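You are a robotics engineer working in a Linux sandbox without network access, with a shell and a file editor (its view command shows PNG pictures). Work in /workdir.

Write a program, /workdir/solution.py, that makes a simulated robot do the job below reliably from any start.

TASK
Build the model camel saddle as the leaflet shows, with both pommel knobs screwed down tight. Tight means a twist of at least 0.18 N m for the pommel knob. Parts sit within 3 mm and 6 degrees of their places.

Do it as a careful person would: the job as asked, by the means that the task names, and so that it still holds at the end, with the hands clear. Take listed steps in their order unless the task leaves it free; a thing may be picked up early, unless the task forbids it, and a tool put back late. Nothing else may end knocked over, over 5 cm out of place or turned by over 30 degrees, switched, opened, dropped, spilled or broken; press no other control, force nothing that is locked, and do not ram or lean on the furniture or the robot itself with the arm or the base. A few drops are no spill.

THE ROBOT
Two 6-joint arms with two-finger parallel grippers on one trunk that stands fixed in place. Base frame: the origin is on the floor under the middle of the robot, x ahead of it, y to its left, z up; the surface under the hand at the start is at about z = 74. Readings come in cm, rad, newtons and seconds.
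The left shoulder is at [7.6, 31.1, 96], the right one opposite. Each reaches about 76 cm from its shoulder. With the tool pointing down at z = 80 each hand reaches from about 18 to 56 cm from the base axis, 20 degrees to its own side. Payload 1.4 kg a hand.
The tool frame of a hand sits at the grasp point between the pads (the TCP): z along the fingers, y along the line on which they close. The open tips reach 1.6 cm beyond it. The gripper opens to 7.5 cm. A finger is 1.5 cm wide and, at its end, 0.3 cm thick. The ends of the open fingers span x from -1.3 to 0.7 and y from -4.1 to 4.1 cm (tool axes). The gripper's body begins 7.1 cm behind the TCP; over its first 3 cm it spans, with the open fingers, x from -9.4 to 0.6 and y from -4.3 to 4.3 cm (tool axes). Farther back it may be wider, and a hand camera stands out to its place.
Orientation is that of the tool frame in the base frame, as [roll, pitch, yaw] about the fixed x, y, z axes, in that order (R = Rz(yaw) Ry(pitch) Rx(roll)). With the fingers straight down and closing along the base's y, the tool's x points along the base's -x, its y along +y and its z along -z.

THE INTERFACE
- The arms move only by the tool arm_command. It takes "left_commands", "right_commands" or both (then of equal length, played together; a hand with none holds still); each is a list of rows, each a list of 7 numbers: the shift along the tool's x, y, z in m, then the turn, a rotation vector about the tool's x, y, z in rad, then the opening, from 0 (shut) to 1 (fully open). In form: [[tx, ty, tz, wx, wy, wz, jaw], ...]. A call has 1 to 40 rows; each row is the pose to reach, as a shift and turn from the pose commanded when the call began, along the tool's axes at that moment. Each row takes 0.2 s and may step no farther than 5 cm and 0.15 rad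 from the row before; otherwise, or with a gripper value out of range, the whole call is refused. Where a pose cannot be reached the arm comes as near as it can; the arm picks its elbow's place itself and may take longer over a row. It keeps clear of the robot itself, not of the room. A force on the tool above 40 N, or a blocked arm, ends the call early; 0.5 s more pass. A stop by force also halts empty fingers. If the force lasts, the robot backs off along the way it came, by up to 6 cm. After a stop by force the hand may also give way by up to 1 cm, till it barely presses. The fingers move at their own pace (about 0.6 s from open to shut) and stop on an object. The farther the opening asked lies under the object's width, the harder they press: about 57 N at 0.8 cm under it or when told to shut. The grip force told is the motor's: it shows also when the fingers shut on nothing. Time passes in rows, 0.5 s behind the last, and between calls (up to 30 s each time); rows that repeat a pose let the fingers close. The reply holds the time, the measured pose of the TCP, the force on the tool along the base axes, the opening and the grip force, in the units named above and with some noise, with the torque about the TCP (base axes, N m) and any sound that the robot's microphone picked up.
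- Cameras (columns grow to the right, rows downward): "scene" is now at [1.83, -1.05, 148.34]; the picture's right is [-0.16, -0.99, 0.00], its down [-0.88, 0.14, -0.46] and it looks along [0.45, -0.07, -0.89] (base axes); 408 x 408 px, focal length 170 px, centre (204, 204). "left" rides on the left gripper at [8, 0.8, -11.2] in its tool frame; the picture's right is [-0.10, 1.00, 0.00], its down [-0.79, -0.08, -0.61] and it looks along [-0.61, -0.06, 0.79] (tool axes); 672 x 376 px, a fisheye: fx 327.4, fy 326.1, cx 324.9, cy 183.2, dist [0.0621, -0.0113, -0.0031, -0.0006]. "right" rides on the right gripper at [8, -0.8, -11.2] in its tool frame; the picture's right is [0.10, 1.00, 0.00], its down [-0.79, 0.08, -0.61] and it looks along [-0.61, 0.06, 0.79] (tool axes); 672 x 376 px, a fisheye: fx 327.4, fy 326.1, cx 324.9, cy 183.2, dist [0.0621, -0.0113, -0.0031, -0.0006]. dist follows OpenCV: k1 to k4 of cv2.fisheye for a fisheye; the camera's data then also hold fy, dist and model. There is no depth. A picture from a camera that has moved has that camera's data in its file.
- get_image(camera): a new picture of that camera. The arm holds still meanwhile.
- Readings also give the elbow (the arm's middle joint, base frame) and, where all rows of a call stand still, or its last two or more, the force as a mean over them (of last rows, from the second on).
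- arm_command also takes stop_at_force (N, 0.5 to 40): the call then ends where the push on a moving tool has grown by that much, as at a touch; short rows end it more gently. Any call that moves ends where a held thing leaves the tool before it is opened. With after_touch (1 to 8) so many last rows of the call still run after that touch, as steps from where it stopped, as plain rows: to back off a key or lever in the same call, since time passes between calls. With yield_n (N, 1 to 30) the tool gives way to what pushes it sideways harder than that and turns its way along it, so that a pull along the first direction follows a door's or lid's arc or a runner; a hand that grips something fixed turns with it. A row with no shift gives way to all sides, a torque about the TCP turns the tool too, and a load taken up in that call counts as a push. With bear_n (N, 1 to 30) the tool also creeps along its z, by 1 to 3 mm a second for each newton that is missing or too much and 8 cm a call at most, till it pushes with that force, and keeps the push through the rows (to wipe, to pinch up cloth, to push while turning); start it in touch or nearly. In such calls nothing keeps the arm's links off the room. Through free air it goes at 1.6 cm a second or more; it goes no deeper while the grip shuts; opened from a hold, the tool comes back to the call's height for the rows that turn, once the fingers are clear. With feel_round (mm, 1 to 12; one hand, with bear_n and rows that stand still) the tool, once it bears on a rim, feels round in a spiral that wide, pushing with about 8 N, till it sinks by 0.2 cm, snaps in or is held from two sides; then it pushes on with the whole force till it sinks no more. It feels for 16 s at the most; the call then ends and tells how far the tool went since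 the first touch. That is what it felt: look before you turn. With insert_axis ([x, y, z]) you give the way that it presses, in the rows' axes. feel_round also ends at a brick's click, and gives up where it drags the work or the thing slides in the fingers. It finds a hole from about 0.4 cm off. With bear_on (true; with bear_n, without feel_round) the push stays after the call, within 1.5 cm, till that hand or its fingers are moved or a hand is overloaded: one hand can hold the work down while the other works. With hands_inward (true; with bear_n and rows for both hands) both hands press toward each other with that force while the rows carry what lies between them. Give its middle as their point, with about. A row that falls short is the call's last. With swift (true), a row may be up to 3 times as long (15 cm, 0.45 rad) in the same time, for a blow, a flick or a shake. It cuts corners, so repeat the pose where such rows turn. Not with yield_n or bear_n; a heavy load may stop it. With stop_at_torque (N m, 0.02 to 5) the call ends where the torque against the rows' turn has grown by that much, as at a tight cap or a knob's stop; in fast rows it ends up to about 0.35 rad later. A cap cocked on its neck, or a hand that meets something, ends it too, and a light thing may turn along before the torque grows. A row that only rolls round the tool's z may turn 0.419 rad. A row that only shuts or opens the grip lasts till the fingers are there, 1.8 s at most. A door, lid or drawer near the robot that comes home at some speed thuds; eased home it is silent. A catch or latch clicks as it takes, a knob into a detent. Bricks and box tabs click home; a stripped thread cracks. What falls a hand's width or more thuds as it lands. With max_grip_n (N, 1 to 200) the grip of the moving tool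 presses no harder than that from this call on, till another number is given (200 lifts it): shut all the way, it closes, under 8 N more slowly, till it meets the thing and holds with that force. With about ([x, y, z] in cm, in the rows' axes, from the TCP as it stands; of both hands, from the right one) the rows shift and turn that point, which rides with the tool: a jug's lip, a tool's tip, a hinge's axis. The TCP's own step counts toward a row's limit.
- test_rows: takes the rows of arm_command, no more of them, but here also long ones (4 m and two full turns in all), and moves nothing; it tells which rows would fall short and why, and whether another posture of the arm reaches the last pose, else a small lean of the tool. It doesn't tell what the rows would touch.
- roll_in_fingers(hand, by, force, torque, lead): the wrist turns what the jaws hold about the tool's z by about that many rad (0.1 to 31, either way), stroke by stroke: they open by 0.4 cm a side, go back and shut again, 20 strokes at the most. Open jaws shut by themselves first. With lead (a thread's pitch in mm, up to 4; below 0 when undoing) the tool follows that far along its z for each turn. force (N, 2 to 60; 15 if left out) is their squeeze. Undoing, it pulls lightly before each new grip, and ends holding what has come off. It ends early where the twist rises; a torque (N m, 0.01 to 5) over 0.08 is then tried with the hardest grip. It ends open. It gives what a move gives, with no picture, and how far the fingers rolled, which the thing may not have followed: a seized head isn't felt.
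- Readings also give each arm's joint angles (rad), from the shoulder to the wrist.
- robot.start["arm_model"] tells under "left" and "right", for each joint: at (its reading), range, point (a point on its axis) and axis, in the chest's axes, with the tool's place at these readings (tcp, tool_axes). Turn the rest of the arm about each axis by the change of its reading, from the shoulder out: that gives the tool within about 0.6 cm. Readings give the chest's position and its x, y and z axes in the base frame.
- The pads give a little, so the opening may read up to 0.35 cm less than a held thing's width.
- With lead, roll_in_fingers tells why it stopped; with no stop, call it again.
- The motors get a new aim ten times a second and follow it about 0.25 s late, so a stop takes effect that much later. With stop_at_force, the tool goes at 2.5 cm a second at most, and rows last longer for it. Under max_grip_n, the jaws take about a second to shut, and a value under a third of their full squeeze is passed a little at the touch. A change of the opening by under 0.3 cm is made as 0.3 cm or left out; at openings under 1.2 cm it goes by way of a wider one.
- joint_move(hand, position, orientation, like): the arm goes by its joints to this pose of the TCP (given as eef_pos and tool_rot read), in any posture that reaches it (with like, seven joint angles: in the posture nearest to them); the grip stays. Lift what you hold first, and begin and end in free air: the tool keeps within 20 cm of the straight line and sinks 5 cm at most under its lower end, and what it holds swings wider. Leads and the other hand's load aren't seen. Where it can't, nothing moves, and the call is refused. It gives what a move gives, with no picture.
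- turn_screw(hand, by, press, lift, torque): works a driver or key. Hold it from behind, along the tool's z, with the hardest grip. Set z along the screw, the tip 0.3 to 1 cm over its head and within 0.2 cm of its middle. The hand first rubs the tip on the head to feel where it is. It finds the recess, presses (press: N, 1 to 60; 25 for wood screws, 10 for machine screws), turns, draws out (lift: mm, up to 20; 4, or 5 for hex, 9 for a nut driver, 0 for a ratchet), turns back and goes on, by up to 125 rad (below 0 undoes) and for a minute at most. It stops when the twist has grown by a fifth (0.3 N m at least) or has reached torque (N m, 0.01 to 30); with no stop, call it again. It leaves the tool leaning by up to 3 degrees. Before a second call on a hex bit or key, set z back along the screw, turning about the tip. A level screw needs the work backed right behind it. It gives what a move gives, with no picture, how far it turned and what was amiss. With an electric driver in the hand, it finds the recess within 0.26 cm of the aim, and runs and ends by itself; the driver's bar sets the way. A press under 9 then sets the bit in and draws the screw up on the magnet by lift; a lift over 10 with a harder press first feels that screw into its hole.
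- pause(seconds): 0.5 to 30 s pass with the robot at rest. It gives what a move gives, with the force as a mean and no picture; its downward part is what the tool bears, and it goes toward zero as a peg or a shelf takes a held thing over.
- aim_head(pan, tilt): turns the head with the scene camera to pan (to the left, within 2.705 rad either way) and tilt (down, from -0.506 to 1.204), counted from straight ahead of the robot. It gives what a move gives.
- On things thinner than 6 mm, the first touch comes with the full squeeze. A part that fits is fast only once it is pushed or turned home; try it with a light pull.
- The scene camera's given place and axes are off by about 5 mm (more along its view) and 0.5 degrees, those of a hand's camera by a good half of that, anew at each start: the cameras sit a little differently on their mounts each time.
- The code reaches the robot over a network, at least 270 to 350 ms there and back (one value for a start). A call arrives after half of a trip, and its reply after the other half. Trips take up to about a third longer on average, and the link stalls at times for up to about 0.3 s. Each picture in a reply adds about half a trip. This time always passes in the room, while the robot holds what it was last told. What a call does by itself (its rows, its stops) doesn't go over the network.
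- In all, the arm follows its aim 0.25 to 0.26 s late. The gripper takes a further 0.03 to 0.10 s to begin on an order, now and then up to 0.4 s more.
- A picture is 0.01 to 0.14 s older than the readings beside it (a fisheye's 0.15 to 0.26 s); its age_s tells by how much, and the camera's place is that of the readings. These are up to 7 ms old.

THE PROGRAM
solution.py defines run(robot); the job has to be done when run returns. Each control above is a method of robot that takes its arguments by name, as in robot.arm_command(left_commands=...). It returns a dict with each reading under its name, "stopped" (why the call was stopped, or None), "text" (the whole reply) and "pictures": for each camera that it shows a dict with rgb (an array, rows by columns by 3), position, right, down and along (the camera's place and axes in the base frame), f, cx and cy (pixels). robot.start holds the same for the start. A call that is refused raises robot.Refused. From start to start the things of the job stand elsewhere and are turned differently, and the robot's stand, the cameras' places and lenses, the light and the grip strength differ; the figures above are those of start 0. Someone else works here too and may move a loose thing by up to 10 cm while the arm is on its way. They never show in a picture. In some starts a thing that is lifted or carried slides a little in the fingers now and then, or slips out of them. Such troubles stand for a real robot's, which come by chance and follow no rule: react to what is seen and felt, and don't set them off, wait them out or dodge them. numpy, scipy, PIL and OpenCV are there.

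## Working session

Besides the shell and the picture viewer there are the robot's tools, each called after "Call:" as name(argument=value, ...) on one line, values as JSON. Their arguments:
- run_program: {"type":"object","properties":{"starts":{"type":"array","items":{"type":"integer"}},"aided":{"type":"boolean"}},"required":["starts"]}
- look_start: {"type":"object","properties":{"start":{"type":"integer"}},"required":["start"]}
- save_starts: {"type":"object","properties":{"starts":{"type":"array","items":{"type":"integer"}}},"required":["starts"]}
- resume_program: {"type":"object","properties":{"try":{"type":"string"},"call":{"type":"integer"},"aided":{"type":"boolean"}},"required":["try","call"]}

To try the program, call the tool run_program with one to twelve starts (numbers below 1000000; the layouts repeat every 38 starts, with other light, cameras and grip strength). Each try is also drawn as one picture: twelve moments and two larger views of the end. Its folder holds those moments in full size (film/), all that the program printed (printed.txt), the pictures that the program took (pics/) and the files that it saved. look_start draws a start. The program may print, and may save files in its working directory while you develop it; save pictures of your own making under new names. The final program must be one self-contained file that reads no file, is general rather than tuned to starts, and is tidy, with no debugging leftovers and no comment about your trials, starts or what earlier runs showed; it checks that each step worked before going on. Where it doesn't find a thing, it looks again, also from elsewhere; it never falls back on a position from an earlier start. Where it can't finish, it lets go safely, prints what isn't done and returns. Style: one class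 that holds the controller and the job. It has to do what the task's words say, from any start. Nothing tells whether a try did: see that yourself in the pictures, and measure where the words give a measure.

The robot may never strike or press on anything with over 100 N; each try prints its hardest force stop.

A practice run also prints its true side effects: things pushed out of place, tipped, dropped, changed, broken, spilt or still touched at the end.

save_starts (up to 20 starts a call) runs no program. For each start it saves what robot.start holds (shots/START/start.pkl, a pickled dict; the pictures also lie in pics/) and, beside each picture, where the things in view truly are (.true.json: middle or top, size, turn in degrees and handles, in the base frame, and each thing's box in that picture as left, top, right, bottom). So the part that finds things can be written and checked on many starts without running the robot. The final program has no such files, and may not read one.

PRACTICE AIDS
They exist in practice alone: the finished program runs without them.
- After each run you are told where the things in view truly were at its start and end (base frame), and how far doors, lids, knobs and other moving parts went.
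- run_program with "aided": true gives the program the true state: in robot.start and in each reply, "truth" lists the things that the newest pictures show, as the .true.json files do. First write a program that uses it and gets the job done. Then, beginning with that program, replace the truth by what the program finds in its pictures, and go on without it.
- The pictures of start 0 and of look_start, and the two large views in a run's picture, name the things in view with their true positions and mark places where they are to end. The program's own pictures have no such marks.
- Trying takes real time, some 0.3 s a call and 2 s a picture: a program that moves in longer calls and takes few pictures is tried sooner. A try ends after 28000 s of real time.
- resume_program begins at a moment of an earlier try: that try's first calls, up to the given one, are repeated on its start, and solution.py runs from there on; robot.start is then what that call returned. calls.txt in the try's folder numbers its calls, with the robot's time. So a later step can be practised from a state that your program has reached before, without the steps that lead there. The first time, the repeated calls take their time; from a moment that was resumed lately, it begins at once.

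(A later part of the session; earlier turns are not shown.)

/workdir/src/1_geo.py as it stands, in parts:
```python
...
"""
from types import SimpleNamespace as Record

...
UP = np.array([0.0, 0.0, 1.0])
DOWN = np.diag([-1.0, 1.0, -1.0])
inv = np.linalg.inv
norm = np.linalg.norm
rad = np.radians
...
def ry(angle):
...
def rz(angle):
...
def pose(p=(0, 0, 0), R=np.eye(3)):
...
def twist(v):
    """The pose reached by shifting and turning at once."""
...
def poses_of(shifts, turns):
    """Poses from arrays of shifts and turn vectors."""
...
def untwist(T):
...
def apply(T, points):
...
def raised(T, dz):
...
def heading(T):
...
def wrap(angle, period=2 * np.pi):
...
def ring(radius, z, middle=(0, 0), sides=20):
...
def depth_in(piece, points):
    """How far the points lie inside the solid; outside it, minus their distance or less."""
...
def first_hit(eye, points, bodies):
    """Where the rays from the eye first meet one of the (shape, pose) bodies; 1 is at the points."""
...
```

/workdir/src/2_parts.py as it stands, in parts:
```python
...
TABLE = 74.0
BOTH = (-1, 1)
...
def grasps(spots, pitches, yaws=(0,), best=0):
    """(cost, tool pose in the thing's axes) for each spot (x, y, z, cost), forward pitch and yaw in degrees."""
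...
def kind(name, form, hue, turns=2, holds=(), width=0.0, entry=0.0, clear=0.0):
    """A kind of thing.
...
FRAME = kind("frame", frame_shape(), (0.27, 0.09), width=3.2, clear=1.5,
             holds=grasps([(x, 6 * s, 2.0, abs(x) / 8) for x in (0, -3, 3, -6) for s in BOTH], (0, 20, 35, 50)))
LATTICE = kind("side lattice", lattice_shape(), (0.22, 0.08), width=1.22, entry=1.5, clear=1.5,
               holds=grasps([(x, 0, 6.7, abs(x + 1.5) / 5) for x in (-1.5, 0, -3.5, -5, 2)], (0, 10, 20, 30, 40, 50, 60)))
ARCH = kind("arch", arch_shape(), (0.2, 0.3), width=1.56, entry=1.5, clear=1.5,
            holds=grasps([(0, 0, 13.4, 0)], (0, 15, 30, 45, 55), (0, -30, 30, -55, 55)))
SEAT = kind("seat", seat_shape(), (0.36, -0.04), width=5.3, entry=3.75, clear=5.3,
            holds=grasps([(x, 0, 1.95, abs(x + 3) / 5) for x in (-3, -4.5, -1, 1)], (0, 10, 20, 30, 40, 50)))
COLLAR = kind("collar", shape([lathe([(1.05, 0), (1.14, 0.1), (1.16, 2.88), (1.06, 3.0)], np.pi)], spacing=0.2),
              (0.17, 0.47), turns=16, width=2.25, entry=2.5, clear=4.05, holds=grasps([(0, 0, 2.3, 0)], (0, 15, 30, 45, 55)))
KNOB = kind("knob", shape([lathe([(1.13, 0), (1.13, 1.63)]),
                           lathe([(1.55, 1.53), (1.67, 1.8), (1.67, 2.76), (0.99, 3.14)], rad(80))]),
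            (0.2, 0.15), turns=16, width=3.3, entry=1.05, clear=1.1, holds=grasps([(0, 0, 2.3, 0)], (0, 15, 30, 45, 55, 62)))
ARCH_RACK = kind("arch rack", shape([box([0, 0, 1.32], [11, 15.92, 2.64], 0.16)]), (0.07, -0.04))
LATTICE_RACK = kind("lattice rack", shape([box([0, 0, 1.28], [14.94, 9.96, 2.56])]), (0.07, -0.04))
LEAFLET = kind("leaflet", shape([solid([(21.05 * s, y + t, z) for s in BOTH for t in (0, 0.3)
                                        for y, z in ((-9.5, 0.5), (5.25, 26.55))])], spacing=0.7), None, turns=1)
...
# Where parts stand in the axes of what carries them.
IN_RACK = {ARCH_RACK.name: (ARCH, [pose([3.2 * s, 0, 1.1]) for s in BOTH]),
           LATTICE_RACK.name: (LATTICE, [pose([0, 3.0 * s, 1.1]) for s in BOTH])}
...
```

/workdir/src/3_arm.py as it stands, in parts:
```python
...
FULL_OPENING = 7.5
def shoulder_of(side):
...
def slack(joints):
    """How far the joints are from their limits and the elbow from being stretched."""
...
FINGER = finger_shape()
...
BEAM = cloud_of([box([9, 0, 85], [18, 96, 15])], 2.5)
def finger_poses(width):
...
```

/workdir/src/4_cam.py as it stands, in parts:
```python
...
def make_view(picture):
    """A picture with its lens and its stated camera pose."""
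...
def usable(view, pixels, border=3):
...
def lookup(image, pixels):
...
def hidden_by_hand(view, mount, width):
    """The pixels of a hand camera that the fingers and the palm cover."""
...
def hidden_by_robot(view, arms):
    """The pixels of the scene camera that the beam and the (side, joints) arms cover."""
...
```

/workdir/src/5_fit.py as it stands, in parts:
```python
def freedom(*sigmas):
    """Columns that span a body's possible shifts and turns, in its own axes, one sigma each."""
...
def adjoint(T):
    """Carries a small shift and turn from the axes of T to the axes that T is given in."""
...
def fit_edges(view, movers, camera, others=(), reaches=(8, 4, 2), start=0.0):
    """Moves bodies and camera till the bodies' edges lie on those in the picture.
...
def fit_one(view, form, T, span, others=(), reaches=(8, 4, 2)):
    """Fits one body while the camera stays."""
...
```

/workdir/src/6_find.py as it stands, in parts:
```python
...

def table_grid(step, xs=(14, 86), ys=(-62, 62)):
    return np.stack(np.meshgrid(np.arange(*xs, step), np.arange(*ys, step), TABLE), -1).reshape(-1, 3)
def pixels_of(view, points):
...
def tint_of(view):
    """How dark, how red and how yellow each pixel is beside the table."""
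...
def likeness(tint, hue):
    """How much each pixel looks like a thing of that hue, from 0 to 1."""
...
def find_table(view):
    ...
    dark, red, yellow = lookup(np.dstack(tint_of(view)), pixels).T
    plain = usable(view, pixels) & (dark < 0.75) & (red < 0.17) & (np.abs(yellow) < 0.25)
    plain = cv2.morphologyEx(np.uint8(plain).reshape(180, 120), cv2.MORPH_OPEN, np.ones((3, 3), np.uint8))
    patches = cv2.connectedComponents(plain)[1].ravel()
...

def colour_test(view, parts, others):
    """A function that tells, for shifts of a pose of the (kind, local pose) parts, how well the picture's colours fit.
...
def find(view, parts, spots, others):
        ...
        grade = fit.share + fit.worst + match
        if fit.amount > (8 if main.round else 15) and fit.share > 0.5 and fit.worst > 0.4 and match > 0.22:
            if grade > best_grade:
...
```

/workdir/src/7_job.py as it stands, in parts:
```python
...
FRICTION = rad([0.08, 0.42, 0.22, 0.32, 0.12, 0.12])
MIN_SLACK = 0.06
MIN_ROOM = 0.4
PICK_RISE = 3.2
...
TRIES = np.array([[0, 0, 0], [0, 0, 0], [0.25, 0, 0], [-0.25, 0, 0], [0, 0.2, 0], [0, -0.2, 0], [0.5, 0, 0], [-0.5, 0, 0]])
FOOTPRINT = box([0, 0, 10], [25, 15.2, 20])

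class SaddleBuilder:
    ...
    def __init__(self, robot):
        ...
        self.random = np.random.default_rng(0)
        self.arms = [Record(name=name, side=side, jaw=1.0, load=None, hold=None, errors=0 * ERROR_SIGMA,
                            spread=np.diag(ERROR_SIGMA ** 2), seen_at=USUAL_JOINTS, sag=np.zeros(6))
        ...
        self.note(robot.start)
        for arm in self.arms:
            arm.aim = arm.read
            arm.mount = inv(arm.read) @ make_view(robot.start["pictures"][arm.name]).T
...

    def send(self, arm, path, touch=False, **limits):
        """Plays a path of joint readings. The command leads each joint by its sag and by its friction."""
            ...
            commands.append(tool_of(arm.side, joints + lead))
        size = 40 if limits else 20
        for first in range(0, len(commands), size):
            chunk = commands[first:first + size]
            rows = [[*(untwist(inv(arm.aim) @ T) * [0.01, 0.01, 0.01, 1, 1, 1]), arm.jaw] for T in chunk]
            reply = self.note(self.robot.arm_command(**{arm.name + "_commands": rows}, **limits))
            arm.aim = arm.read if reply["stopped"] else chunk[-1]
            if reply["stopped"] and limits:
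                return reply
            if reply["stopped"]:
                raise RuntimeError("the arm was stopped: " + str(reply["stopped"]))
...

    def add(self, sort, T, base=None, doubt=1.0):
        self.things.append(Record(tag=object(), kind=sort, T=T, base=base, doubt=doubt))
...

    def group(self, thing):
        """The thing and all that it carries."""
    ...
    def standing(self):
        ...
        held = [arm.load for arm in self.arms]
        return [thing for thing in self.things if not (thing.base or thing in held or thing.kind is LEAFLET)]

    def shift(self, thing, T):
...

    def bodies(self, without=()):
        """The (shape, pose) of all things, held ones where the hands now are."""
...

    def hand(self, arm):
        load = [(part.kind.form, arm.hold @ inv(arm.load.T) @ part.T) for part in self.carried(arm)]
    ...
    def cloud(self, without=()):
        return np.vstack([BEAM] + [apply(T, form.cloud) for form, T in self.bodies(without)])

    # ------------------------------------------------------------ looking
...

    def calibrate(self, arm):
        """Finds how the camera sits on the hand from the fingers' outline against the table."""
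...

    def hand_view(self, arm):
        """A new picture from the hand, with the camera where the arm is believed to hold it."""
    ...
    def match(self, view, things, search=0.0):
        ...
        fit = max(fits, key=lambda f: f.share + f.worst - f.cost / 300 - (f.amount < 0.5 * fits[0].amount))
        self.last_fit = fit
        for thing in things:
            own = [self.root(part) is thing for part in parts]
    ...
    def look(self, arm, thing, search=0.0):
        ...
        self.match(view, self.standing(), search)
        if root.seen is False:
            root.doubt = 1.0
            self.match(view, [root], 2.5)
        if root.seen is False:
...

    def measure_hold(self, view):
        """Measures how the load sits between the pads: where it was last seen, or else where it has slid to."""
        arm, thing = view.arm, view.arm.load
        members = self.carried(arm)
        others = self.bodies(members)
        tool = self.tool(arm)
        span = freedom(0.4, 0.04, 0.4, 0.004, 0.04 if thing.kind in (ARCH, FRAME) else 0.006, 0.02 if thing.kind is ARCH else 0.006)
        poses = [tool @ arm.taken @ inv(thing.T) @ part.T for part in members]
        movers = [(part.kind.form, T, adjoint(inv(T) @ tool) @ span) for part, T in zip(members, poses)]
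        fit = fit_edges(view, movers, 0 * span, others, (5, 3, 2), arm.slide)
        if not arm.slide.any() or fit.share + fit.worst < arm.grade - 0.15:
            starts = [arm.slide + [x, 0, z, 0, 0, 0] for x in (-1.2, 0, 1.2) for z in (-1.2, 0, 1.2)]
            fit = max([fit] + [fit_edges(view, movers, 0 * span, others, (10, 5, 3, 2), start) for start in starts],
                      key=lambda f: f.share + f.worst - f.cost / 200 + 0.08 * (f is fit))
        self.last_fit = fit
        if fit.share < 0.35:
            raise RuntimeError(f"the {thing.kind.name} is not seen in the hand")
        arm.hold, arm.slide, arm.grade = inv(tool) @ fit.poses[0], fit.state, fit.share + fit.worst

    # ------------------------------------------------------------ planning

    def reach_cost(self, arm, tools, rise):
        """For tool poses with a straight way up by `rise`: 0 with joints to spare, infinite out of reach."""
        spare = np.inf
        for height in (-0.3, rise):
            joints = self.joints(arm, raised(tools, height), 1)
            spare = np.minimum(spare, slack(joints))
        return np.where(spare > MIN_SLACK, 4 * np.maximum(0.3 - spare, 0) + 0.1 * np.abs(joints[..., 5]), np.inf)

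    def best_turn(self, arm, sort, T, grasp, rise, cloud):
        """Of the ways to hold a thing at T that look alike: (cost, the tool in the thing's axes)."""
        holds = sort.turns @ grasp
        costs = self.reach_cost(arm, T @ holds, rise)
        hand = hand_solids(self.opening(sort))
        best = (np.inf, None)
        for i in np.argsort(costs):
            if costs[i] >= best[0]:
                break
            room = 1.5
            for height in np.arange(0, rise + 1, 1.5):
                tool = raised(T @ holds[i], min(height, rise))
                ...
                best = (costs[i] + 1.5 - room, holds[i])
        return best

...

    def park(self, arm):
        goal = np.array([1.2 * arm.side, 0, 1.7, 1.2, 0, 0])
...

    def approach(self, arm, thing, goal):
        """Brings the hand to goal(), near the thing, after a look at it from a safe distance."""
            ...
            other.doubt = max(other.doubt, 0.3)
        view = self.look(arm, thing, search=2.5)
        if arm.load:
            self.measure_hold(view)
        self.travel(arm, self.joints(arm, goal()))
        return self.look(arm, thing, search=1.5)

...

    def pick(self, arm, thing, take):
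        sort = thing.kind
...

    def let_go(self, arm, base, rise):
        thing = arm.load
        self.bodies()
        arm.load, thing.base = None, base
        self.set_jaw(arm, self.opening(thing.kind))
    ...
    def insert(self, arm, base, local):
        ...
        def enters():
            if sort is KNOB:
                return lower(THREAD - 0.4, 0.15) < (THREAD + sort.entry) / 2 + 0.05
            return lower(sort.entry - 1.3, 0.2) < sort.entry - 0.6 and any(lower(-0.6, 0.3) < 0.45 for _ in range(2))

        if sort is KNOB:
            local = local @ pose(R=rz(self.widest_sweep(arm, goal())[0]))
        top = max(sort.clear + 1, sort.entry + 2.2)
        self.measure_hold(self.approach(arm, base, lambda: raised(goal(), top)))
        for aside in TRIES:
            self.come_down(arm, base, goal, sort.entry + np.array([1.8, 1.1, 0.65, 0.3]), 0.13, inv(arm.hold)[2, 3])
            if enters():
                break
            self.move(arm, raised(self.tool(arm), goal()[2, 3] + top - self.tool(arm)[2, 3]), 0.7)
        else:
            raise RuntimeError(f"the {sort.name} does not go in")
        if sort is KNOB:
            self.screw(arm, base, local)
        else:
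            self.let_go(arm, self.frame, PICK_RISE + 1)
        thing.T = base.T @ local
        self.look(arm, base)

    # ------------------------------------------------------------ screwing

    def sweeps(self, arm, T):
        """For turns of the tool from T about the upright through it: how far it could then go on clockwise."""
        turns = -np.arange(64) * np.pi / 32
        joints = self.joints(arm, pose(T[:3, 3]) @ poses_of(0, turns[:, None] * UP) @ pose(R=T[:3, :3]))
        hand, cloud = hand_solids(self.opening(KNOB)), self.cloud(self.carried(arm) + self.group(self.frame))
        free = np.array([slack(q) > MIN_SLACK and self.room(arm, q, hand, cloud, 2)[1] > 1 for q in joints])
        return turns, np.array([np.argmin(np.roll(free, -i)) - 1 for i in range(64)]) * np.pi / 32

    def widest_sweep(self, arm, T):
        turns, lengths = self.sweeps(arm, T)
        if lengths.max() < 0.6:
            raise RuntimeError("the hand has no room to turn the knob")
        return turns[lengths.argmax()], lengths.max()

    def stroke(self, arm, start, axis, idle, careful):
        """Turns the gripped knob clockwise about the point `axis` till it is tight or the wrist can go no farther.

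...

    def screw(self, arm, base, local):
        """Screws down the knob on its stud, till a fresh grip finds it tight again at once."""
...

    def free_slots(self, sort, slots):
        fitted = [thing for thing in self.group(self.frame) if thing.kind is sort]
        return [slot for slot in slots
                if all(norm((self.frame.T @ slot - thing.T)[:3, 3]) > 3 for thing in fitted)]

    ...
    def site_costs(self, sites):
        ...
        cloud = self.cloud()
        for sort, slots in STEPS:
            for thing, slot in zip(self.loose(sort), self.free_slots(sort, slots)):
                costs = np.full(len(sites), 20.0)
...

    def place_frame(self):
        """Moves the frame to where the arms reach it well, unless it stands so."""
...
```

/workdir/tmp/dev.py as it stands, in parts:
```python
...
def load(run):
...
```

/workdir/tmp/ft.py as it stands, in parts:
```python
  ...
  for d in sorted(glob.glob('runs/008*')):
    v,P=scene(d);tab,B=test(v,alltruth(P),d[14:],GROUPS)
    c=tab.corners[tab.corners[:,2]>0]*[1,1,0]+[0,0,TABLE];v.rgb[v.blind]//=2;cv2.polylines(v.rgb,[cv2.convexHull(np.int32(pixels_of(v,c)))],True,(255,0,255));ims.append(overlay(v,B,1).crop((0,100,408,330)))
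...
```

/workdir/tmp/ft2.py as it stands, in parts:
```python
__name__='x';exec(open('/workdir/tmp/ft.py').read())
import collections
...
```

```bash
cd /workdir && cat > tmp/e1.py <<'E'
exec(open('tmp/ed.py').read())
e=Ed('src/6_find.py')
e.sub("""    plain = usable(view, pixels) & (dark < 0.75) & (red < 0.17) & (np.abs(yellow) < 0.25)
""","""    glare = lookup(view.colours, pixels)[:, 1] > 240
    plain = usable(view, pixels) & (dark < 0.75) & (red < 0.17) & (yellow < 0.25) & ((yellow > -0.08) | glare)
""")
Ed('tmp/ft.py').sub("d[14:],GROUPS)","d[14:],GROUPS[:5])")
E
python3 tmp/e1.py; python3 tmp/ft.py; python3 - <<'E'
import pickle,numpy as np
f=open('/workdir/tmp/res.pkl','rb');R=[]
try:
    while 1:R+=pickle.load(f)
except EOFError:pass
for k in('knob','collar'):
  for t in('knob','collar','none'):
    a=np.array([r[3:9] for r in R if r[0]==k and r[1]==t and r[7]>8 and r[6]>.15 and r[4]>.4])
    if len(a):print(k,t,len(a),'\n',np.percentile(a,[0,10,50,90,100],axis=0).round(2).tolist())
print([r for r in R if r[2] and r[0]!=r[1]])
print(sorted({r[:9] for r in R if r[2]},key=lambda r:sum(r[4:7]))[:10])
print(sorted({r[:9] for r in R if r[0]!=r[1] and r[7]>8},key=lambda r:-sum(r[4:7]))[:10])
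E
```

```text
1 |le 0.7 71/69/49 38/35/54 |fr 0.6 93/92/52 59/33/38 |ar 0.4 85/83/58 53/51/41 |la 0.7 74/70/55 56/53/50 |se 0.8 73/73/42 38/34/29 3s
10 |le 0.7 67/58/65 41/34/57 |fr 1.1 87/83/63 58/32/31 |ar 1.1 81/81/46 46/39/41 |la 1.1 75/74/53 48/37/57 |se 1.0 82/65/42 34/32/32 4s
11 |le 0.9 74/68/69 41/38/58 |fr 0.9 92/89/49 46/38/34 |ar 1.0 90/89/58 46/41/45 |la 1.3 77/61/51 55/47/49 |se 1.4 83/72/35 41/40/36 3s
13 |le 1.5 70/65/73 43/43/59 |fr 1.4 93/93/63 45/33/36 |ar 1.5 86/85/49 43/41/35 |la 1.9 71/69/67 52/48/54 |se 1.8 66/66/44 56/51/29 3s
2 |le 0.9 67/60/57 49/44/49 |fr 0.1 92/91/58 64/34/29 |ar 0.5 85/82/56 43/42/44 |la 0.4 72/72/58 51/45/52 |se 0.2 67/65/41 33/31/34 3s
3 |le 1.2 64/58/74 36/33/58 |fr 1.0 89/88/65 34/33/43 |ar 1.2 83/83/56 46/43/46 |la 1.0 72/70/67 46/40/59 |se 0.7 72/71/32 52/29/28 4s
4 |le 1.5 61/57/72 39/37/61 |fr 1.3 88/87/68 54/18/40 |ar 1.5 82/80/62 44/40/46 |la 1.6 69/61/56 46/38/49 |se 1.2 66/65/46 48/30/26 4s
5 |le 0.5 74/66/67 53/51/49 |fr 0.6 91/89/48 57/27/29 |ar 0.6 87/85/53 57/52/44 |la NONE - 28/21/48 |se NONE 56/30/27 58/38/33 3s
6 |le 0.9 62/51/52 45/43/53 |fr 0.8 87/87/53 35/31/36 |ar 0.7 81/79/54 40/39/35 |la 0.8 72/72/55 52/51/52 |se 0.6 75/69/43 45/44/25 3s
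7 |le 0.8 65/57/65 38/33/54 |fr 0.3 90/89/55 27/27/35 |ar 0.3 87/85/56 40/36/35 |la 0.4 73/71/48 39/28/50 |se 0.4 74/74/39 44/37/22 3s
8 |le 1.5 55/51/55 29/27/55 |fr 0.4 87/86/66 52/23/42 |ar 0.7 79/78/59 43/43/51 |la 0.1 67/63/54 42/32/51 |se 0.1 64/61/46 29/27/29 3s
9 |le 1.3 72/64/59 41/41/50 |fr 0.6 93/91/64 32/29/42 |ar 0.5 90/87/59 46/44/44 |la 0.6 82/78/53 46/36/52 |se 0.5 84/78/40 52/49/19 4s
knob knob 104 
 [[41.0, 0.41, 0.37, 0.16, 11.86, 0.01], [46.0, 0.8, 0.77, 0.19, 17.47, 0.02], [52.0, 0.87, 0.85, 0.56, 22.62, 0.04], [58.0, 0.92, 0.9, 0.68, 24.83, 0.08], [61.0, 0.95, 0.94, 0.81, 27.24, 0.65]]
knob collar 4 
 [[60.0, 0.44, 0.37, 0.19, 15.57, 0.73], [60.0, 0.44, 0.37, 0.19, 15.57, 0.73], [60.0, 0.45, 0.4, 0.2, 18.55, 0.76], [60.0, 0.46, 0.42, 0.21, 21.52, 0.8], [60.0, 0.46, 0.42, 0.21, 21.52, 0.8]]
knob none 10 
 [[49.0, 0.41, 0.25, 0.2, 9.39, 1.95], [49.0, 0.41, 0.25, 0.2, 9.39, 2.13], [59.0, 0.46, 0.38, 0.31, 19.4, 2.49], [61.0, 0.53, 0.42, 0.48, 19.79, 25.52], [61.0, 0.53, 0.42, 0.56, 21.72, 25.52]]
collar collar 80 
 [[42.0, 0.66, 0.63, 0.17, 9.31, 0.02], [45.9, 0.74, 0.68, 0.19, 15.11, 0.07], [52.0, 0.8, 0.76, 0.57, 17.48, 0.12], [59.1, 0.89, 0.87, 0.67, 19.19, 0.22], [61.0, 0.92, 0.9, 0.72, 20.25, 0.29]]
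collar none 14 
 [[47.0, 0.41, 0.28, 0.29, 8.99, 2.2], [53.3, 0.42, 0.29, 0.34, 11.45, 2.2], [58.5, 0.44, 0.38, 0.46, 15.26, 2.33], [60.0, 0.69, 0.63, 0.48, 17.13, 2.42], [60.0, 0.72, 0.69, 0.48, 17.73, 2.44]]
[('collar', 'none', True, 60, np.float64(0.59), np.float64(0.57), np.float32(0.36), np.float64(12.96), np.float64(2.44), 'runs/008_start2/pics/040_right.png')]
[('collar', 'none', True, 60, np.float64(0.59), np.float64(0.57), np.float32(0.36), np.float64(12.96), np.float64(2.44)), ('knob', 'knob', True, 59, np.float64(0.83), np.float64(0.78), np.float32(0.24), np.float64(20.25), np.float64(0.12)), ('collar', 'collar', True, 58, np.float64(0.67), np.float64(0.63), np.float32(0.6), np.float64(15.3), np.float64(0.29)), ('collar', 'collar', True, 58, np.float64(0.75), np.float64(0.72), np.float32(0.5), np.float64(16.79), np.float64(0.23)), ('collar', 'collar', True, 45, np.float64(0.69), np.float64(0.68), np.float32(0.63), np.float64(19.19), np.float64(0.13)), ('collar', 'collar', True, 56, np.float64(0.8), np.float64(0.67), np.float32(0.55), np.float64(15.67), np.float64(0.11)), ('collar', 'collar', True, 43, np.float64(0.72), np.float64(0.7), np.float32(0.6), np.float64(20.25), np.float64(0.12)), ('collar', 'collar', True, 61, np.float64(0.79), np.float64(0.68), np.float32(0.57), np.float64(14.42), np.float64(0.11)), ('knob', 'knob', True, 46, np.float64(0.85), np.float64(0.81), np.float32(0.38), np.float64(24.7), np.float64(0.06)), ('collar', 'collar', True, 42, np.float64(0.82), np.float64(0.73), np.float32(0.5), np.float64(9.31), np.float64(0.09))]
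[('collar', 'none', False, 59, np.float64(0.72), np.float64(0.69), np.float32(0.37), np.float64(14.85), np.float64(2.43)), ('collar', 'none', False, 59, np.float64(0.65), np.float64(0.6), np.float32(0.48), np.float64(10.8), np.float64(2.37)), ('collar', 'none', False, 47, np.float64(0.71), np.float64(0.64), np.float32(0.29), np.float64(8.99), np.float64(2.23)), ('collar', 'knob', False, 59, np.float64(0.73), np.float64(0.69), np.float32(0.15), np.float64(8.18), np.float64(0.62)), ('collar', 'none', True, 60, np.float64(0.59), np.float64(0.57), np.float32(0.36), np.float64(12.96), np.float64(2.44)), ('knob', 'none', False, 55, np.float64(0.43), np.float64(0.39), np.float32(0.56), np.float64(21.72), np.float64(1.95)), ('collar', 'none', False, 58, np.float64(0.47), np.float64(0.4), np.float32(0.47), np.float64(15.61), np.float64(2.33)), ('collar', 'none', False, 58, np.float64(0.46), np.float64(0.36), np.float32(0.46), np.float64(17.73), np.float64(2.41)), ('collar', 'none', False, 54, np.float64(0.41), np.float64(0.41), np.float32(0.44), np.float64(16.14), np.float64(2.3)), ('knob', 'none', False, 61, np.float64(0.41), np.float64(0.37), np.float32(0.47), np.float64(19.58), np.float64(2.15))]
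```

View /workdir/tmp/v.png

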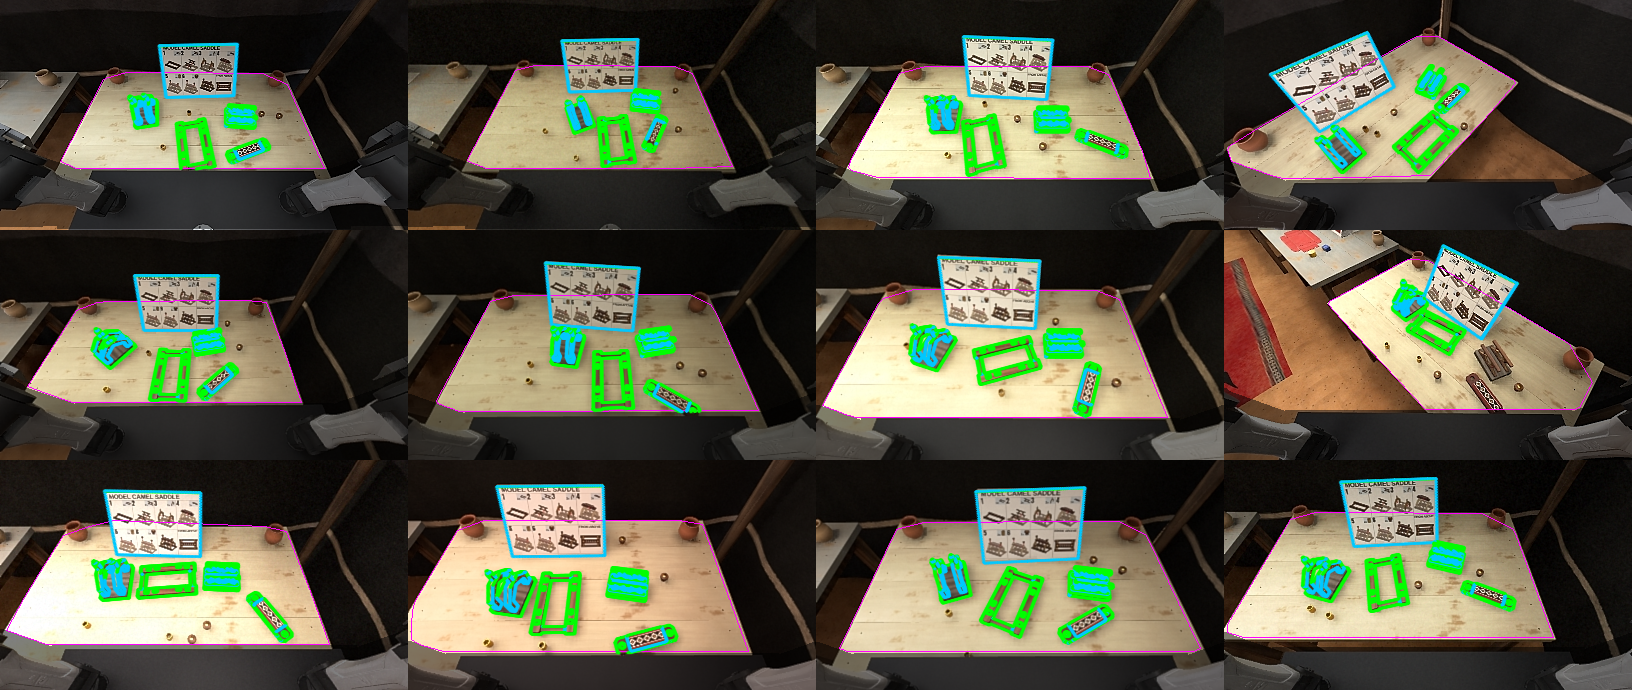

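```bash
cd /workdir && cat > tmp/ft3.py <<'E'
__name__='x';exec(open('/workdir/tmp/ft.py').read())
v,P=scene('runs/008_start5');tr=alltruth(P)
tab,B=test(v,tr,'5',GROUPS[:4])
for l in LOG: print(l[1][:2,3],round(np.degrees(heading(l[1]))),np.array(l[2:]))
t=[t for t in tr if t['name']=='lattice rack'][0];print(t)
f=colour_test(v,GROUPS[3],B);print(f(truthT(t),np.zeros((1,3))))
ti=tint_of(v)
ims=[Image.fromarray(np.uint8(255*likeness(ti,k.hue))).convert('RGB').crop((150,150,400,320)).resize((750,510)) for k in (LATTICE,LATTICE_RACK,SEAT)]+[Image.fromarray(v.rgb).crop((150,150,400,320)).resize((750,510))]
sheet(ims,2,'tmp/v.png',1,['']*4)
E
python3 tmp/ft3.py
```

```text
5 |le 0.5 74/66/67 53/51/49 |fr 0.6 91/89/48 57/27/29 |ar 0.6 87/85/53 57/52/44 |la NONE - 28/21/48 3s
[98.03 44.18] 30 [ 0.25  0.21  0.48 53.91]
[99.42 43.28] 31 [ 0.28  0.21  0.48 54.31]
[96.52 45.94] 31 [ 0.22  0.22  0.48 48.11]
[93.65 48.82] 40 [ 0.25  0.22  0.45 71.62]
[86.17 56.36] 39 [ 0.3   0.19  0.45 60.89]
[94.98 47.15] 47 [ 0.27  0.21  0.45 79.  ]
[98.06 44.27] 48 [ 0.25  0.21  0.45 79.03]
[90.47 52.01] 40 [ 0.26  0.2   0.45 71.01]
[96.61 45.64] 50 [ 0.26  0.21  0.44 80.51]
[89.19 53.7 ] 47 [ 0.31  0.18  0.45 77.23]
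[99.46 42.81] 49 [ 0.24  0.22  0.44 79.05]
[92.   50.39] 40 [ 0.24  0.21  0.44 70.59]
{'name': 'lattice rack', 'centre': [40.2, -28.4, 75.3], 'size': [15.0, 10.0, 2.6], 'yaw': -159.0, 'tilt': 0, 'foot_top_z': [74.0, 76.6]}
(array([0.64], dtype=float32), array([0.2], dtype=float32))
```

```bash
cd /workdir && cat > tmp/e1.py <<'E'
exec(open('tmp/ed.py').read())
e=Ed('src/6_find.py')
e.sub("def table_grid(step, xs=(14, 86), ys=(-62, 62)):","def table_grid(step, xs=(14, 100), ys=(-80, 80)):")
e.sub("""def colour_test(""",'''def spots_on(table, step):
    """Places on the table where a thing may stand, also those in front that the robot hides from its head."""
    spots = table_grid(step)
    return spots[np.maximum(depth_in(table, spots), depth_in(table, spots + [6, 0, 0])) > 2]


def colour_test(''')
e.cut("        if fit.amount > (8 if","    return best","""        apart = all(norm((T - other)[:3, 3]) > 3.2 for _, other in others)
        if apart and fit.amount > (8 if main.round else 15) and fit.share > 0.5 and fit.worst > 0.4 and match > 0.22:
            if grade > best_grade:
                best, best_grade = T, grade
""")
e=Ed('src/7_job.py')
e.sub('''FOOTPRINT = box''','''ASTRAY, SIGHT = 14.0, 52.0
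MOST_TROUBLES = 8
FOOTPRINT = box''')
e.cut("        self.arms = [Record(","    # ----",'''        self.arms = [Record(name=name, side=side, jaw=1.0, load=None, hold=None, errand=None, calibrated=False,
                            errors=0 * ERROR_SIGMA, spread=np.diag(ERROR_SIGMA ** 2), seen_at=USUAL_JOINTS,
                            sag=np.zeros(6), lens=make_view(robot.start["pictures"][name]))
                     for name, side in (("left", 1), ("right", -1))]
        self.note(robot.start)
        for arm in self.arms:
            arm.aim, arm.mount = arm.read, inv(arm.read) @ arm.lens.T
        self.table = None
        self.troubles = 0
        self.things = []
        self.add(LEAFLET)
        self.frame = self.add(FRAME)
        for sort, content, places in RACKS:
            rack = self.add(sort)
            for local in places:
                self.add(content, rack, local)
        for sort in (SEAT, KNOB, KNOB, COLLAR, COLLAR):
            self.add(sort)

''')
e.sub("def send(self, arm, path, touch=False, **limits):","def send(self, arm, path, touch=False):")
e.cut("        size = 40 if limits","            rows = [[","""        for first in range(0, len(commands), 20):
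            chunk = commands[first:first + 20]
""")
e.sub('''rows}, **limits))''','''rows}))''')
e.sub('''            if reply["stopped"] and limits:
                return reply
''','')
e.cut("    def add(self, sort","    def group(",'''    def add(self, sort, base=None, local=np.eye(4)):
        """A thing that is yet to be found. `lost` tells how far from its last place a thing may be."""
        self.things.append(Record(tag=object(), kind=sort, T=raised(local, -999), base=base, doubt=1.0,
                                  lost=0.0 if base else np.inf, home=None, tight=False))
        return self.things[-1]

''')
e.sub("if not (thing.base or thing in held or thing.kind is LEAFLET)]","\n                if not (thing.base or thing.lost or thing in held or thing.kind is LEAFLET)]")
e.sub("for thing in self.things \n","for thing in self.things\n")
e.cut("    def bodies(self","    def hand(self",'''    def follow_loads(self):
        for arm in self.arms:
            if arm.load:
                self.shift(arm.load, self.tool(arm) @ arm.hold)

    def bodies(self, without=()):
        """The (shape, pose) of the things whose place is known."""
        self.follow_loads()
        return [(thing.kind.form, thing.T) for thing in self.things if not (thing in without or self.root(thing).lost)]

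''')
e.sub('''        return np.vstack([BEAM] + [apply(T, form.cloud) for form, T in self.bodies(without)])
''','''        """Points on all that is in the way; lost things count where they were last."""
        self.follow_loads()
        return np.vstack([BEAM] + [apply(thing.T, thing.kind.form.cloud) for thing in self.things if thing not in without])
''')
e.sub("        self.bodies()\n        arm.load, thing.base = None, base","        self.follow_loads()\n        arm.load, thing.base = None, base")
e.cut("    def calibrate(self","    def hand_view(",'''    def scene_view(self, pan, tilt):
        self.note(self.robot.aim_head(pan=pan, tilt=tilt))
        view = self.picture("scene")
        view.blind = hidden_by_robot(view, [(arm.side, self.joints(arm)) for arm in self.arms])
        view.arm = None
        return view

''')
e.sub("        self.last_fit = fit\n        for thing in things:","        self.last_fit = fit\n        for thing in things:")
e.sub('''        if root.seen is False:
            raise RuntimeError(f"the {root''','''        if root.seen is False:
            root.lost = ASTRAY
            raise RuntimeError(f"the {root''')
e.cut("    def measure_hold(","    # ----",'''    def measure_hold(self, view):
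        """Measures how the load sits between the pads: much as it was taken, or else as it has slid since."""
        arm, thing = view.arm, view.arm.load
        members = self.carried(arm)
        others = self.bodies(members)
        tool = self.tool(arm)
        wobble = 0.02 if thing.kind in (ARCH, FRAME) else 0.006
        sinking = np.r_[tool[2, :3], 0, 0, 0]

        def fitted(hold, sink, sway, reaches):
            span = np.c_[freedom(0.08, 0.04, 0.08, 0.004, sway, wobble), sink * sinking]
            poses = [tool @ hold @ inv(thing.T) @ part.T for part in members]
            movers = [(part.kind.form, T, adjoint(inv(T) @ tool) @ span) for part, T in zip(members, poses)]
            return fit_edges(view, movers, 0 * span, others, reaches)

        fit = fitted(arm.taken, 0.15, wobble, (5, 3, 2))
        if fit.share + fit.worst < arm.grade - 0.15 or fit.cost > 30:
            starts = [twist(np.array([x, 0, 0, 0, sway, 0]) - sink * sinking) @ arm.taken
                      for x in (-0.3, 0, 0.3) for sink in (0, 0.5) for sway in (-0.07, 0, 0.07)]
            slid = max((fitted(start, 0.4, 0.05, (10, 5, 3, 2)) for start in starts),
                       key=lambda f: f.share + f.worst - f.cost / 200)
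            if slid.share + slid.worst > fit.share + fit.worst + 0.12:
                fit, arm.taken = slid, inv(tool) @ slid.poses[0]
        self.last_fit = fit
        if fit.share < 0.3:
            raise RuntimeError(f"the {thing.kind.name} is not seen in the hand")
        arm.hold, arm.grade = inv(tool) @ fit.poses[0], fit.share + fit.worst

    # ------------------------------------------------------------ finding

    def spot(self, view, thing, radius):
        """Looks for a thing in a picture, within the radius of its last place."""
        members = self.group(thing)
        spots = spots_on(self.table, 0.8 if thing.kind.round else 1.5)
        spots = spots[norm(spots - thing.T[:3, 3], axis=1) < radius]
        if thing.kind.round:
            spots = spots[norm(spots - view.T[:3, 3], axis=1) < SIGHT + 4]
        T = find(view, [(part.kind, inv(thing.T) @ part.T) for part in members], spots, self.bodies(members))
        if T is not None:
            self.shift(thing, T)
            thing.lost, thing.doubt = 0.0, 1.0

    def vantages(self, arm):
        """Free poses of the empty hand, high over the table, at random: (joints, the view from there)."""
        hand, cloud = self.hand(arm), self.cloud()
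        arm.lens.blind = hidden_by_hand(arm.lens, arm.mount, 0)
        for swing, out, pitch, yaw in self.random.uniform([-1.1, 18, -0.25, -0.6], [0.5, 48, 0.6, 0.6], (150, 4)):
            R = rz(swing * arm.side)
            tool = pose(shoulder_of(arm.side) + R @ [out, 0, 1], R @ rz(yaw) @ ry(-pitch) @ DOWN)
            joints = self.joints(arm, tool)
            if slack(joints) > 0.1 and self.room(arm, joints, hand, cloud, 5)[1] >= 5:
                yield joints, Record(**{**vars(arm.lens), "T": tool @ arm.mount})

    def in_sight(self, view, points):
        """Which of the points the view shows well, together with what is round them."""
        eye = view.T[:3, 3]
        around = points[:, None] + 2.5 * np.vstack([np.eye(3), -np.eye(3)])
        seen = usable(view, pixels_of(view, around)).all(1) & (norm(points - eye, axis=1) < SIGHT)
        seen[seen] = first_hit(eye, points[seen], [(Record(solids=[form.hull]), T) for form, T in self.bodies()]) > 1
        return seen

    def overview(self, arms, points):
        """A picture from the hand that can see most of the points, or None if none can see any."""
        options = [(self.in_sight(view, points).sum(), arm, joints) for arm in arms for joints, view in self.vantages(arm)]
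        count, arm, joints = max(options, key=lambda option: option[0], default=(0, None, None))
        if not count:
            return None
        self.park(self.arms[arm.side > 0])
        self.set_jaw(arm, 0)
        self.travel(arm, joints)
        view = self.hand_view(arm)
        self.match(view, self.standing(), 6)
        return view

    def calibrate(self, arm):
        """Finds how the camera sits on the hand, by the fingers' outline against the table; then the arm's errors."""
        outline = apply(inv(arm.mount), np.vstack([apply(T, FINGER.P[FINGER.length > 0][::9]) for T in finger_poses(6)]))

        def bare(view):
            rays = outline @ view.T[:3, :3].T
            ends = view.T[:3, 3] + rays * (TABLE - view.T[2, 3]) / np.minimum(rays[:, 2:], -0.1)
            return np.mean((depth_in(self.table, ends) > 3) & (first_hit(view.T[:3, 3], ends, self.bodies()) > 1))

        self.park(self.arms[arm.side > 0])
        self.travel(arm, max(self.vantages(arm), key=lambda vantage: bare(vantage[1]))[0])
        mount, span = arm.mount, freedom(0.17, 0.2, 0.35, 0.004, 0.004, 0.004)
        for width, reaches in ((FULL_OPENING, (14, 8, 4, 2)), (4.5, (6, 3, 2))):
            self.set_jaw(arm, width)
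            view = self.picture(arm.name)
            view.T = mount
            fit = fit_edges(view, [(FINGER, T, 0 * span) for T in finger_poses(arm.width)], span, reaches=reaches)
            self.last_fit = fit
            if fit.worst < 0.45:
                raise RuntimeError("the fingers are not seen well")
            mount, span = fit.camera, span @ np.linalg.cholesky(fit.spread)
        arm.mount = mount
        marks = [apply(thing.T, ring(3, 8, sides=5)) for thing in self.standing() if not thing.kind.round]
        if not (marks and self.overview([arm], np.vstack(marks)) and any(thing.seen for thing in self.standing())):
            raise RuntimeError("the hand's camera does not find the things that the head's has seen")
        arm.calibrated = True

    def views(self):
        """Ever more pictures to find things in: from the hands as they are, from the head, from the hands moved about."""
        for arm in self.arms:
            if arm.calibrated and not self.parked(arm):
                view = self.hand_view(arm)
                self.match(view, self.standing(), 2.5)
                yield view
        for pan, tilt in ((0, 0.95), (0.4, 1.0), (-0.4, 0.85)):
            if any(thing.lost and not thing.kind.round for thing in self.things):
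                for arm in self.arms:
                    self.park(arm)
                view = self.scene_view(pan, tilt)
                self.table = self.table or find_table(view)
                yield view
        for arm in self.arms:
            if not arm.calibrated:
                self.calibrate(arm)
        unseen = spots_on(self.table, 3) + 1.5 * UP
        while True:
            near = [norm(unseen - thing.T[:3, 3], axis=1) < thing.lost for thing in self.missing()]
            unseen = unseen[np.any(near, 0)]
            view = self.overview([arm for arm in self.arms if not arm.load], unseen)
            if not view:
                return
            seen = self.in_sight(view, unseen)
            yield view
            if not seen.any():
                return
            unseen = unseen[~seen]

    def missing(self):
        return [thing for thing in self.things if thing.lost and thing.kind is not LEAFLET]

    def survey(self):
        """Finds all things whose place is not known. Where that fails, the next search takes in the whole table."""
        for view in self.views():
            for thing in self.things:
                if thing.lost and (view.arm or not thing.kind.round):
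                    self.spot(view, thing, thing.lost)
            if not self.missing():
                return
        for thing in self.missing():
            thing.lost = np.inf
        raise RuntimeError("not found: " + ", ".join(thing.kind.name for thing in self.missing()))

''')
e.sub('''            for arm in self.arms:
                if arm.load or cost >= best.cost:''','''            cost += self.random.random() * max(self.troubles - 1, 0)
            for arm in self.arms:
                if arm.load or cost >= best.cost:''')
e.cut("    def park(self","    def approach(",'''    def parked(self, arm):
        return norm(self.joints(arm) - PARKED * [arm.side, 1, 1, 1, 1, 1]) < 0.2

    def park(self, arm):
        if not self.parked(arm):
            self.travel(arm, PARKED * [arm.side, 1, 1, 1, 1, 1])

''')
e.sub("MIN_SLACK = 0.06","PARKED = np.array([1.2, 0, 1.7, 1.2, 0, 0])\nMIN_SLACK = 0.06")
e.sub('''        view = self.look(arm, thing, search=2.5)
        if arm.load:''','''        view = self.look(arm, thing, search=2.5)
        for other in self.standing():
            if other.seen is False:
                self.spot(view, other, ASTRAY)
        if arm.load:''')
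e.cut("    def pick(self","    def let_go(",'''    def grip(self, arm, thing, take):
        """Shuts the fingers on a thing, with the tool at `take` in its axes."""
        self.set_jaw(arm, self.opening(thing.kind))
        self.approach(arm, thing, lambda: raised(thing.T @ take, PICK_RISE))
        self.come_down(arm, thing, lambda: thing.T @ take, (PICK_RISE - 0.7, 1.2, 0.4, 0), 0.15)
        self.shut_on(arm, thing.kind)

    def shut_on(self, arm, sort):
        self.set_jaw(arm, 0)
        if abs(arm.width - sort.width) > 0.4:
            raise RuntimeError(f"the fingers missed the {sort.name}")

    def pick(self, plan, errand=None):
        """Lifts a thing, which is then to be fitted, or to be stood at the pose `errand`."""
        arm, thing, take = plan.arm, plan.thing, plan.take
        self.grip(arm, thing, take)
        slip = untwist(inv(take) @ inv(thing.T) @ self.tool(arm)) * [1, 0, 1, 0, 1, thing.kind is ARCH]
        thing.home = thing.base and (thing.base, inv(thing.base.T) @ thing.T)
        arm.load, arm.errand, thing.base = thing, errand, None
        arm.hold = arm.taken = inv(take @ twist(slip))
        arm.grade = 1.3
        self.move(arm, raised(self.tool(arm), PICK_RISE), 0.7)
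        self.measure_hold(self.hand_view(arm))

''')
e.cut('''        if sort is KNOB:
            self.screw(arm, base, local)''',"    # ----",'''        if sort is KNOB:
            arm.load, thing.base, thing.T = None, self.frame, raised(base.T @ local, THREAD)
            return self.screw(arm, thing, inv(arm.hold))
        self.let_go(arm, self.root(base), PICK_RISE + 1)
        thing.T = base.T @ local
        self.check_seat(self.look(arm, base), thing)

    def check_seat(self, view, thing):
        """A part that stands proud of its seat counts as loose again."""
        fit = fit_one(view, thing.kind.form, thing.T, freedom(0.03, 0.03, 0.5, 0, 0, 0), self.bodies([thing]), (12, 6, 3, 2))
        self.last_fit = fit
        if fit.share > 0.4 and (fit.poses[0] - thing.T)[2, 3] > 0.45:
            thing.T, thing.base = fit.poses[0], None
            raise RuntimeError(f"the {thing.kind.name} is not seated")

    def post_under(self, T):
        return min((part for part in self.group(self.frame) if part.kind is ARCH), key=lambda arch: norm((arch.T - T)[:2, 3]))

    def reach_with_load(self, arm, target, rise):
        """(cost, the load's pose) for the best way to bring the load, as it is held, to the target."""
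        sort = arm.load.kind
        cloud = np.vstack([self.cloud(self.carried(arm)), apply(target, sort.form.cloud)])
        cost, give = self.best_turn(arm, sort, target, inv(arm.taken), rise, cloud)
        return cost, None if give is None else target @ give @ arm.taken

    def deliver(self, arm):
        """Fits the load in the free slot that is easiest to reach. Where that is not wanted or not possible, puts it away."""
        sort = arm.load.kind
        slots = [] if arm.errand is not None else self.free_slots(sort)
        cost, target = min((self.reach_with_load(arm, self.frame.T @ slot, sort.clear + 1) for slot in slots),
                           key=lambda option: option[0], default=(np.inf, None))
        if cost == np.inf or self.troubles > 3:
            return self.put_away(arm)
        base = self.post_under(target) if sort.round else self.frame
        local = inv(base.T) @ target
        if sort.round:
            local = pose(local[2, 3] * UP, rz(heading(local)))
        self.insert(arm, base, local)

    def free_spots(self, thing, near):
        """Poses on the table with room round the thing, those nearest to a point first."""
        cloud, hull = self.cloud(self.group(thing)), thing.kind.form.hull
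        spots = [pose(spot, rz(angle)) for spot in table_grid(4, (24, 54), (-44, 45))
                 for angle in ((0,) if thing.kind.round else rad([0, 45, 90, 135]))]
        for spot in sorted(spots, key=lambda T: norm(T[:3, 3] - near)):
            if depth_in(self.table, apply(spot, hull.corners)).min() > 2 and depth_in(hull, apply(inv(spot), cloud)).max() < -4:
                yield spot

    def put_away(self, arm):
        """Puts the load back in its rack, or stands it on the table: where its errand says, or else nearby."""
        thing = arm.load
        if thing.home:
            rack, local = thing.home
            target = self.reach_with_load(arm, rack.T @ local, PICK_RISE)[1]
            return self.insert(arm, rack, local if target is None else inv(rack.T) @ target)
        wanted = [] if arm.errand is None or self.troubles > 1 else [arm.errand]
        for spot in chain(wanted, self.free_spots(thing, (thing.T if arm.errand is None else arm.errand)[:3, 3])):
            target = self.reach_with_load(arm, spot, 2.5)[1]
            if target is not None:
                return self.set_down(arm, target)
        raise RuntimeError(f"there is no room to put the {thing.kind.name} down")

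''')
e.sub("self.cloud(self.carried(arm) + self.group(self.frame))","self.cloud(self.carried(arm) + self.group(self.frame))")
e.cut("    def screw(self","    # ----",'''    def screw(self, arm, knob, take):
        """Screws down the knob, gripped on its stud with the tool at `take`, till a fresh grip finds it tight at once."""
        idle, total, torque = [0.0, 0.03, 0.06], 0.0, 0.0
        while total < 2 * THREAD / LEAD * 2 * np.pi:
            was_tight = torque >= TIGHT
            angle, torque = self.stroke(arm, knob.T @ take, knob.T[:3, 3], idle, torque > 0.08)
            total += max(angle, 0.5)
            knob.T[2, 3] = max(knob.T[2, 3] - angle * LEAD / (2 * np.pi), self.frame.T[2, 3] + KNOB_SEAT)
            knob.tight = was_tight and torque >= TIGHT and angle < 0.45
            self.glide(arm, raised(self.tool(arm), -0.1), touch=True)
            self.set_jaw(arm, self.opening(KNOB))
            if knob.tight:
                return self.move(arm, raised(self.tool(arm), PICK_RISE))
            take = pose(R=rz(heading(inv(knob.T) @ self.tool(arm) @ pose(R=DOWN)))) @ KNOB.grasps[0][1]
            back = wrap(self.widest_sweep(arm, knob.T @ take)[0] - np.pi + 0.5) + np.pi - 0.5
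            turns = np.linspace(0, back, int(abs(back) / 0.09) + 2)
            self.send(arm, self.joints(arm, knob.T @ poses_of(0, turns[:, None] * UP) @ take))
            take = pose(R=rz(back)) @ take
            self.look(arm, knob, search=1.0)
            self.come_down(arm, knob, lambda: knob.T @ take, (0,), 0.15)
            self.shut_on(arm, KNOB)
        raise RuntimeError("the knob does not get tight")

    def screw_on(self, knob):
        """Takes up the work on a knob that is on its stud but not yet tight."""
        take = KNOB.grasps[0][1]
        arm = max(self.arms, key=lambda arm: self.sweeps(arm, knob.T @ take)[1].max())
        take = pose(R=rz(self.widest_sweep(arm, knob.T @ take)[0])) @ take
        self.grip(arm, knob, take)
        self.screw(arm, knob, take)

''')
e.sub('''    def free_slots(self, sort, slots):''','''    def free_slots(self, sort):''')
e.sub("return [slot for slot in slots\n","return [slot for slot in SLOTS[sort.name]\n")
e.sub('''        for sort, slots in STEPS:
            for thing, slot in zip(self.loose(sort), self.free_slots(sort, slots)):''','''        for sort in STEPS:
            for thing, slot in zip(self.loose(sort), self.free_slots(sort)):''')
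e.cut("    def place_frame(",None,'''    def better_site(self):
        """A plan to move the frame to where the arms reach it well, or None if it stands so."""
        sites = np.array([self.frame.T] + [pose([x, y, TABLE], rz(rad(angle))) for x in range(28, 48, 2)
                                           for y in range(-27, 28, 3) for angle in range(0, 180, 15)])
        cloud = self.cloud(self.group(self.frame))
        rooms = np.array([-depth_in(FOOTPRINT, apply(inv(site), cloud)).max() for site in sites])
        on_table = np.array([depth_in(self.table, apply(site, FOOTPRINT.corners)).min() > 1 for site in sites])
        possible = (rooms > 2) & on_table
        possible[0] = True
        sites, rooms = sites[possible], rooms[possible]
        costs = self.site_costs(sites) + 0.5 * np.maximum(5 - rooms, 0)
        costs[1:] += 1.5
        for i in np.argsort(costs)[:20]:
            plan = i and self.plan(self.frame, [sites[i]])
            if plan or not i:
                return plan or None
        return None

    # ------------------------------------------------------------ the job

    def fetch(self, sort):
        """Picks up the next part. If no arm can both take and fit it, it goes to a handier spot first."""
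        targets = [self.frame.T @ slot for slot in self.free_slots(sort)]
        plans = [plan for plan in (self.plan(thing, targets, sort is KNOB) for thing in self.loose(sort)) if plan]
        if plans:
            return self.pick(min(plans, key=lambda plan: plan.cost))
        for thing in self.loose(sort):
            for spot in () if thing.base else self.free_spots(thing, (2 * thing.T + targets[0])[:3, 3] / 3):
                onward = self.plan(thing, targets, sort is KNOB, spot)
                plan = onward and onward.cost < 2.5 + self.troubles and self.plan(thing, [spot])
                if plan:
                    return self.pick(plan, spot)
        raise RuntimeError(f"no arm can bring the {sort.name}")

    def undone(self):
        """What is still to do, in the leaflet's order."""
        knobs = [part for part in self.group(self.frame) if part.kind is KNOB and not part.tight]
        return [f"fit a {sort.name}" for sort in STEPS for _ in self.free_slots(sort)] + ["tighten a knob" for _ in knobs]

    def work(self):
        """Does whatever comes next."""
        if self.missing():
            return self.survey()
        for arm in self.arms:
            if arm.load:
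                return self.deliver(arm)
        fitted = self.group(self.frame)[1:]
        for part in fitted:
            if part.kind is KNOB and not part.tight:
                return self.screw_on(part)
        plan = not fitted and self.better_site()
        if plan:
            return self.pick(plan, plan.target)
        return self.fetch(next(sort for sort in STEPS if self.free_slots(sort)))

    def retreat(self, arm):
        """After a trouble: notes if the load has slipped out, lets go of all but a load, and rises clear."""
        thing = arm.load
        if thing and arm.width < thing.kind.width - 0.6:
            self.follow_loads()
            arm.load = None
            if thing.home:
                thing.base, thing.T = thing.home[0], thing.home[0].T @ thing.home[1]
            else:
                thing.T, thing.lost = pose([*thing.T[:2, 3], TABLE], rz(heading(thing.T))), ASTRAY
        if not arm.load and arm.jaw == 0 and arm.width > 0.3:
            self.set_jaw(arm, arm.width + 2.4)
        for _ in range(4):
            goal = raised(self.tool(arm), 2.5)
            room = self.room(arm, self.joints(arm), self.hand(arm), self.cloud(self.carried(arm)), 5)[1]
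            if room >= 5 or slack(self.joints(arm, goal)) < 0:
                break
            self.glide(arm, goal, 0.7)

    def attempt(self, action, *arguments):
        """Tells whether the action went well; if not, the arms draw back."""
        try:
            action(*arguments)
            return True
        except (RuntimeError, self.robot.Refused) as trouble:
            print("trouble:", trouble)
            self.troubles += 1
        if action != self.retreat:
            self.note(self.robot.pause(seconds=1))
            for arm in self.arms:
                self.attempt(self.retreat, arm)
        return False

    def build(self):
        fewest = len(self.undone())
        for _ in range(120):
            if not self.undone() or self.troubles > MOST_TROUBLES:
                break
            self.attempt(self.work)
            if len(self.undone()) < fewest:
                fewest, self.troubles = len(self.undone()), 0
        for arm in self.arms:
            for _ in range(3):
                if (not arm.load or self.attempt(self.put_away, arm)) and self.attempt(self.park, arm):
                    break
        print("not done: " + ", ".join(self.undone()) if self.undone() else "The saddle is built and both knobs are tight.")


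def run(robot):
    SaddleBuilder(robot).build()
''')
e=Ed('src/2_parts.py')
e.cut("IN_RACK = ",None,'''RACKS = [(ARCH_RACK, ARCH, [pose([3.2 * s, 0, 1.1]) for s in BOTH]),
         (LATTICE_RACK, LATTICE, [pose([0, 3.0 * s, 1.1]) for s in BOTH])]
KNOB_SEAT = 16.4
SLOTS = {LATTICE.name: [pose([0, 6 * s, 0.9]) for s in BOTH],
         ARCH.name: [pose([8.8 * s, 0, 0.9]) for s in BOTH],
         SEAT.name: [pose([0, 0, 12.2])],
         COLLAR.name: [pose([8.8 * s, 0, 13.4]) for s in BOTH],
         KNOB.name: [pose([8.8 * s, 0, KNOB_SEAT]) for s in BOTH]}
STEPS = (LATTICE, ARCH, SEAT, COLLAR, KNOB)
''')
Ed('src/1_geo.py').sub("from types import","from itertools import chain\nfrom types import")
E
cp -r src tmp/src_ctx4; python3 tmp/e1.py && grep -n "def carry\|def ferry\|self.carry\|arm.slide" src/7_job.py
```

```text
(no output)
```

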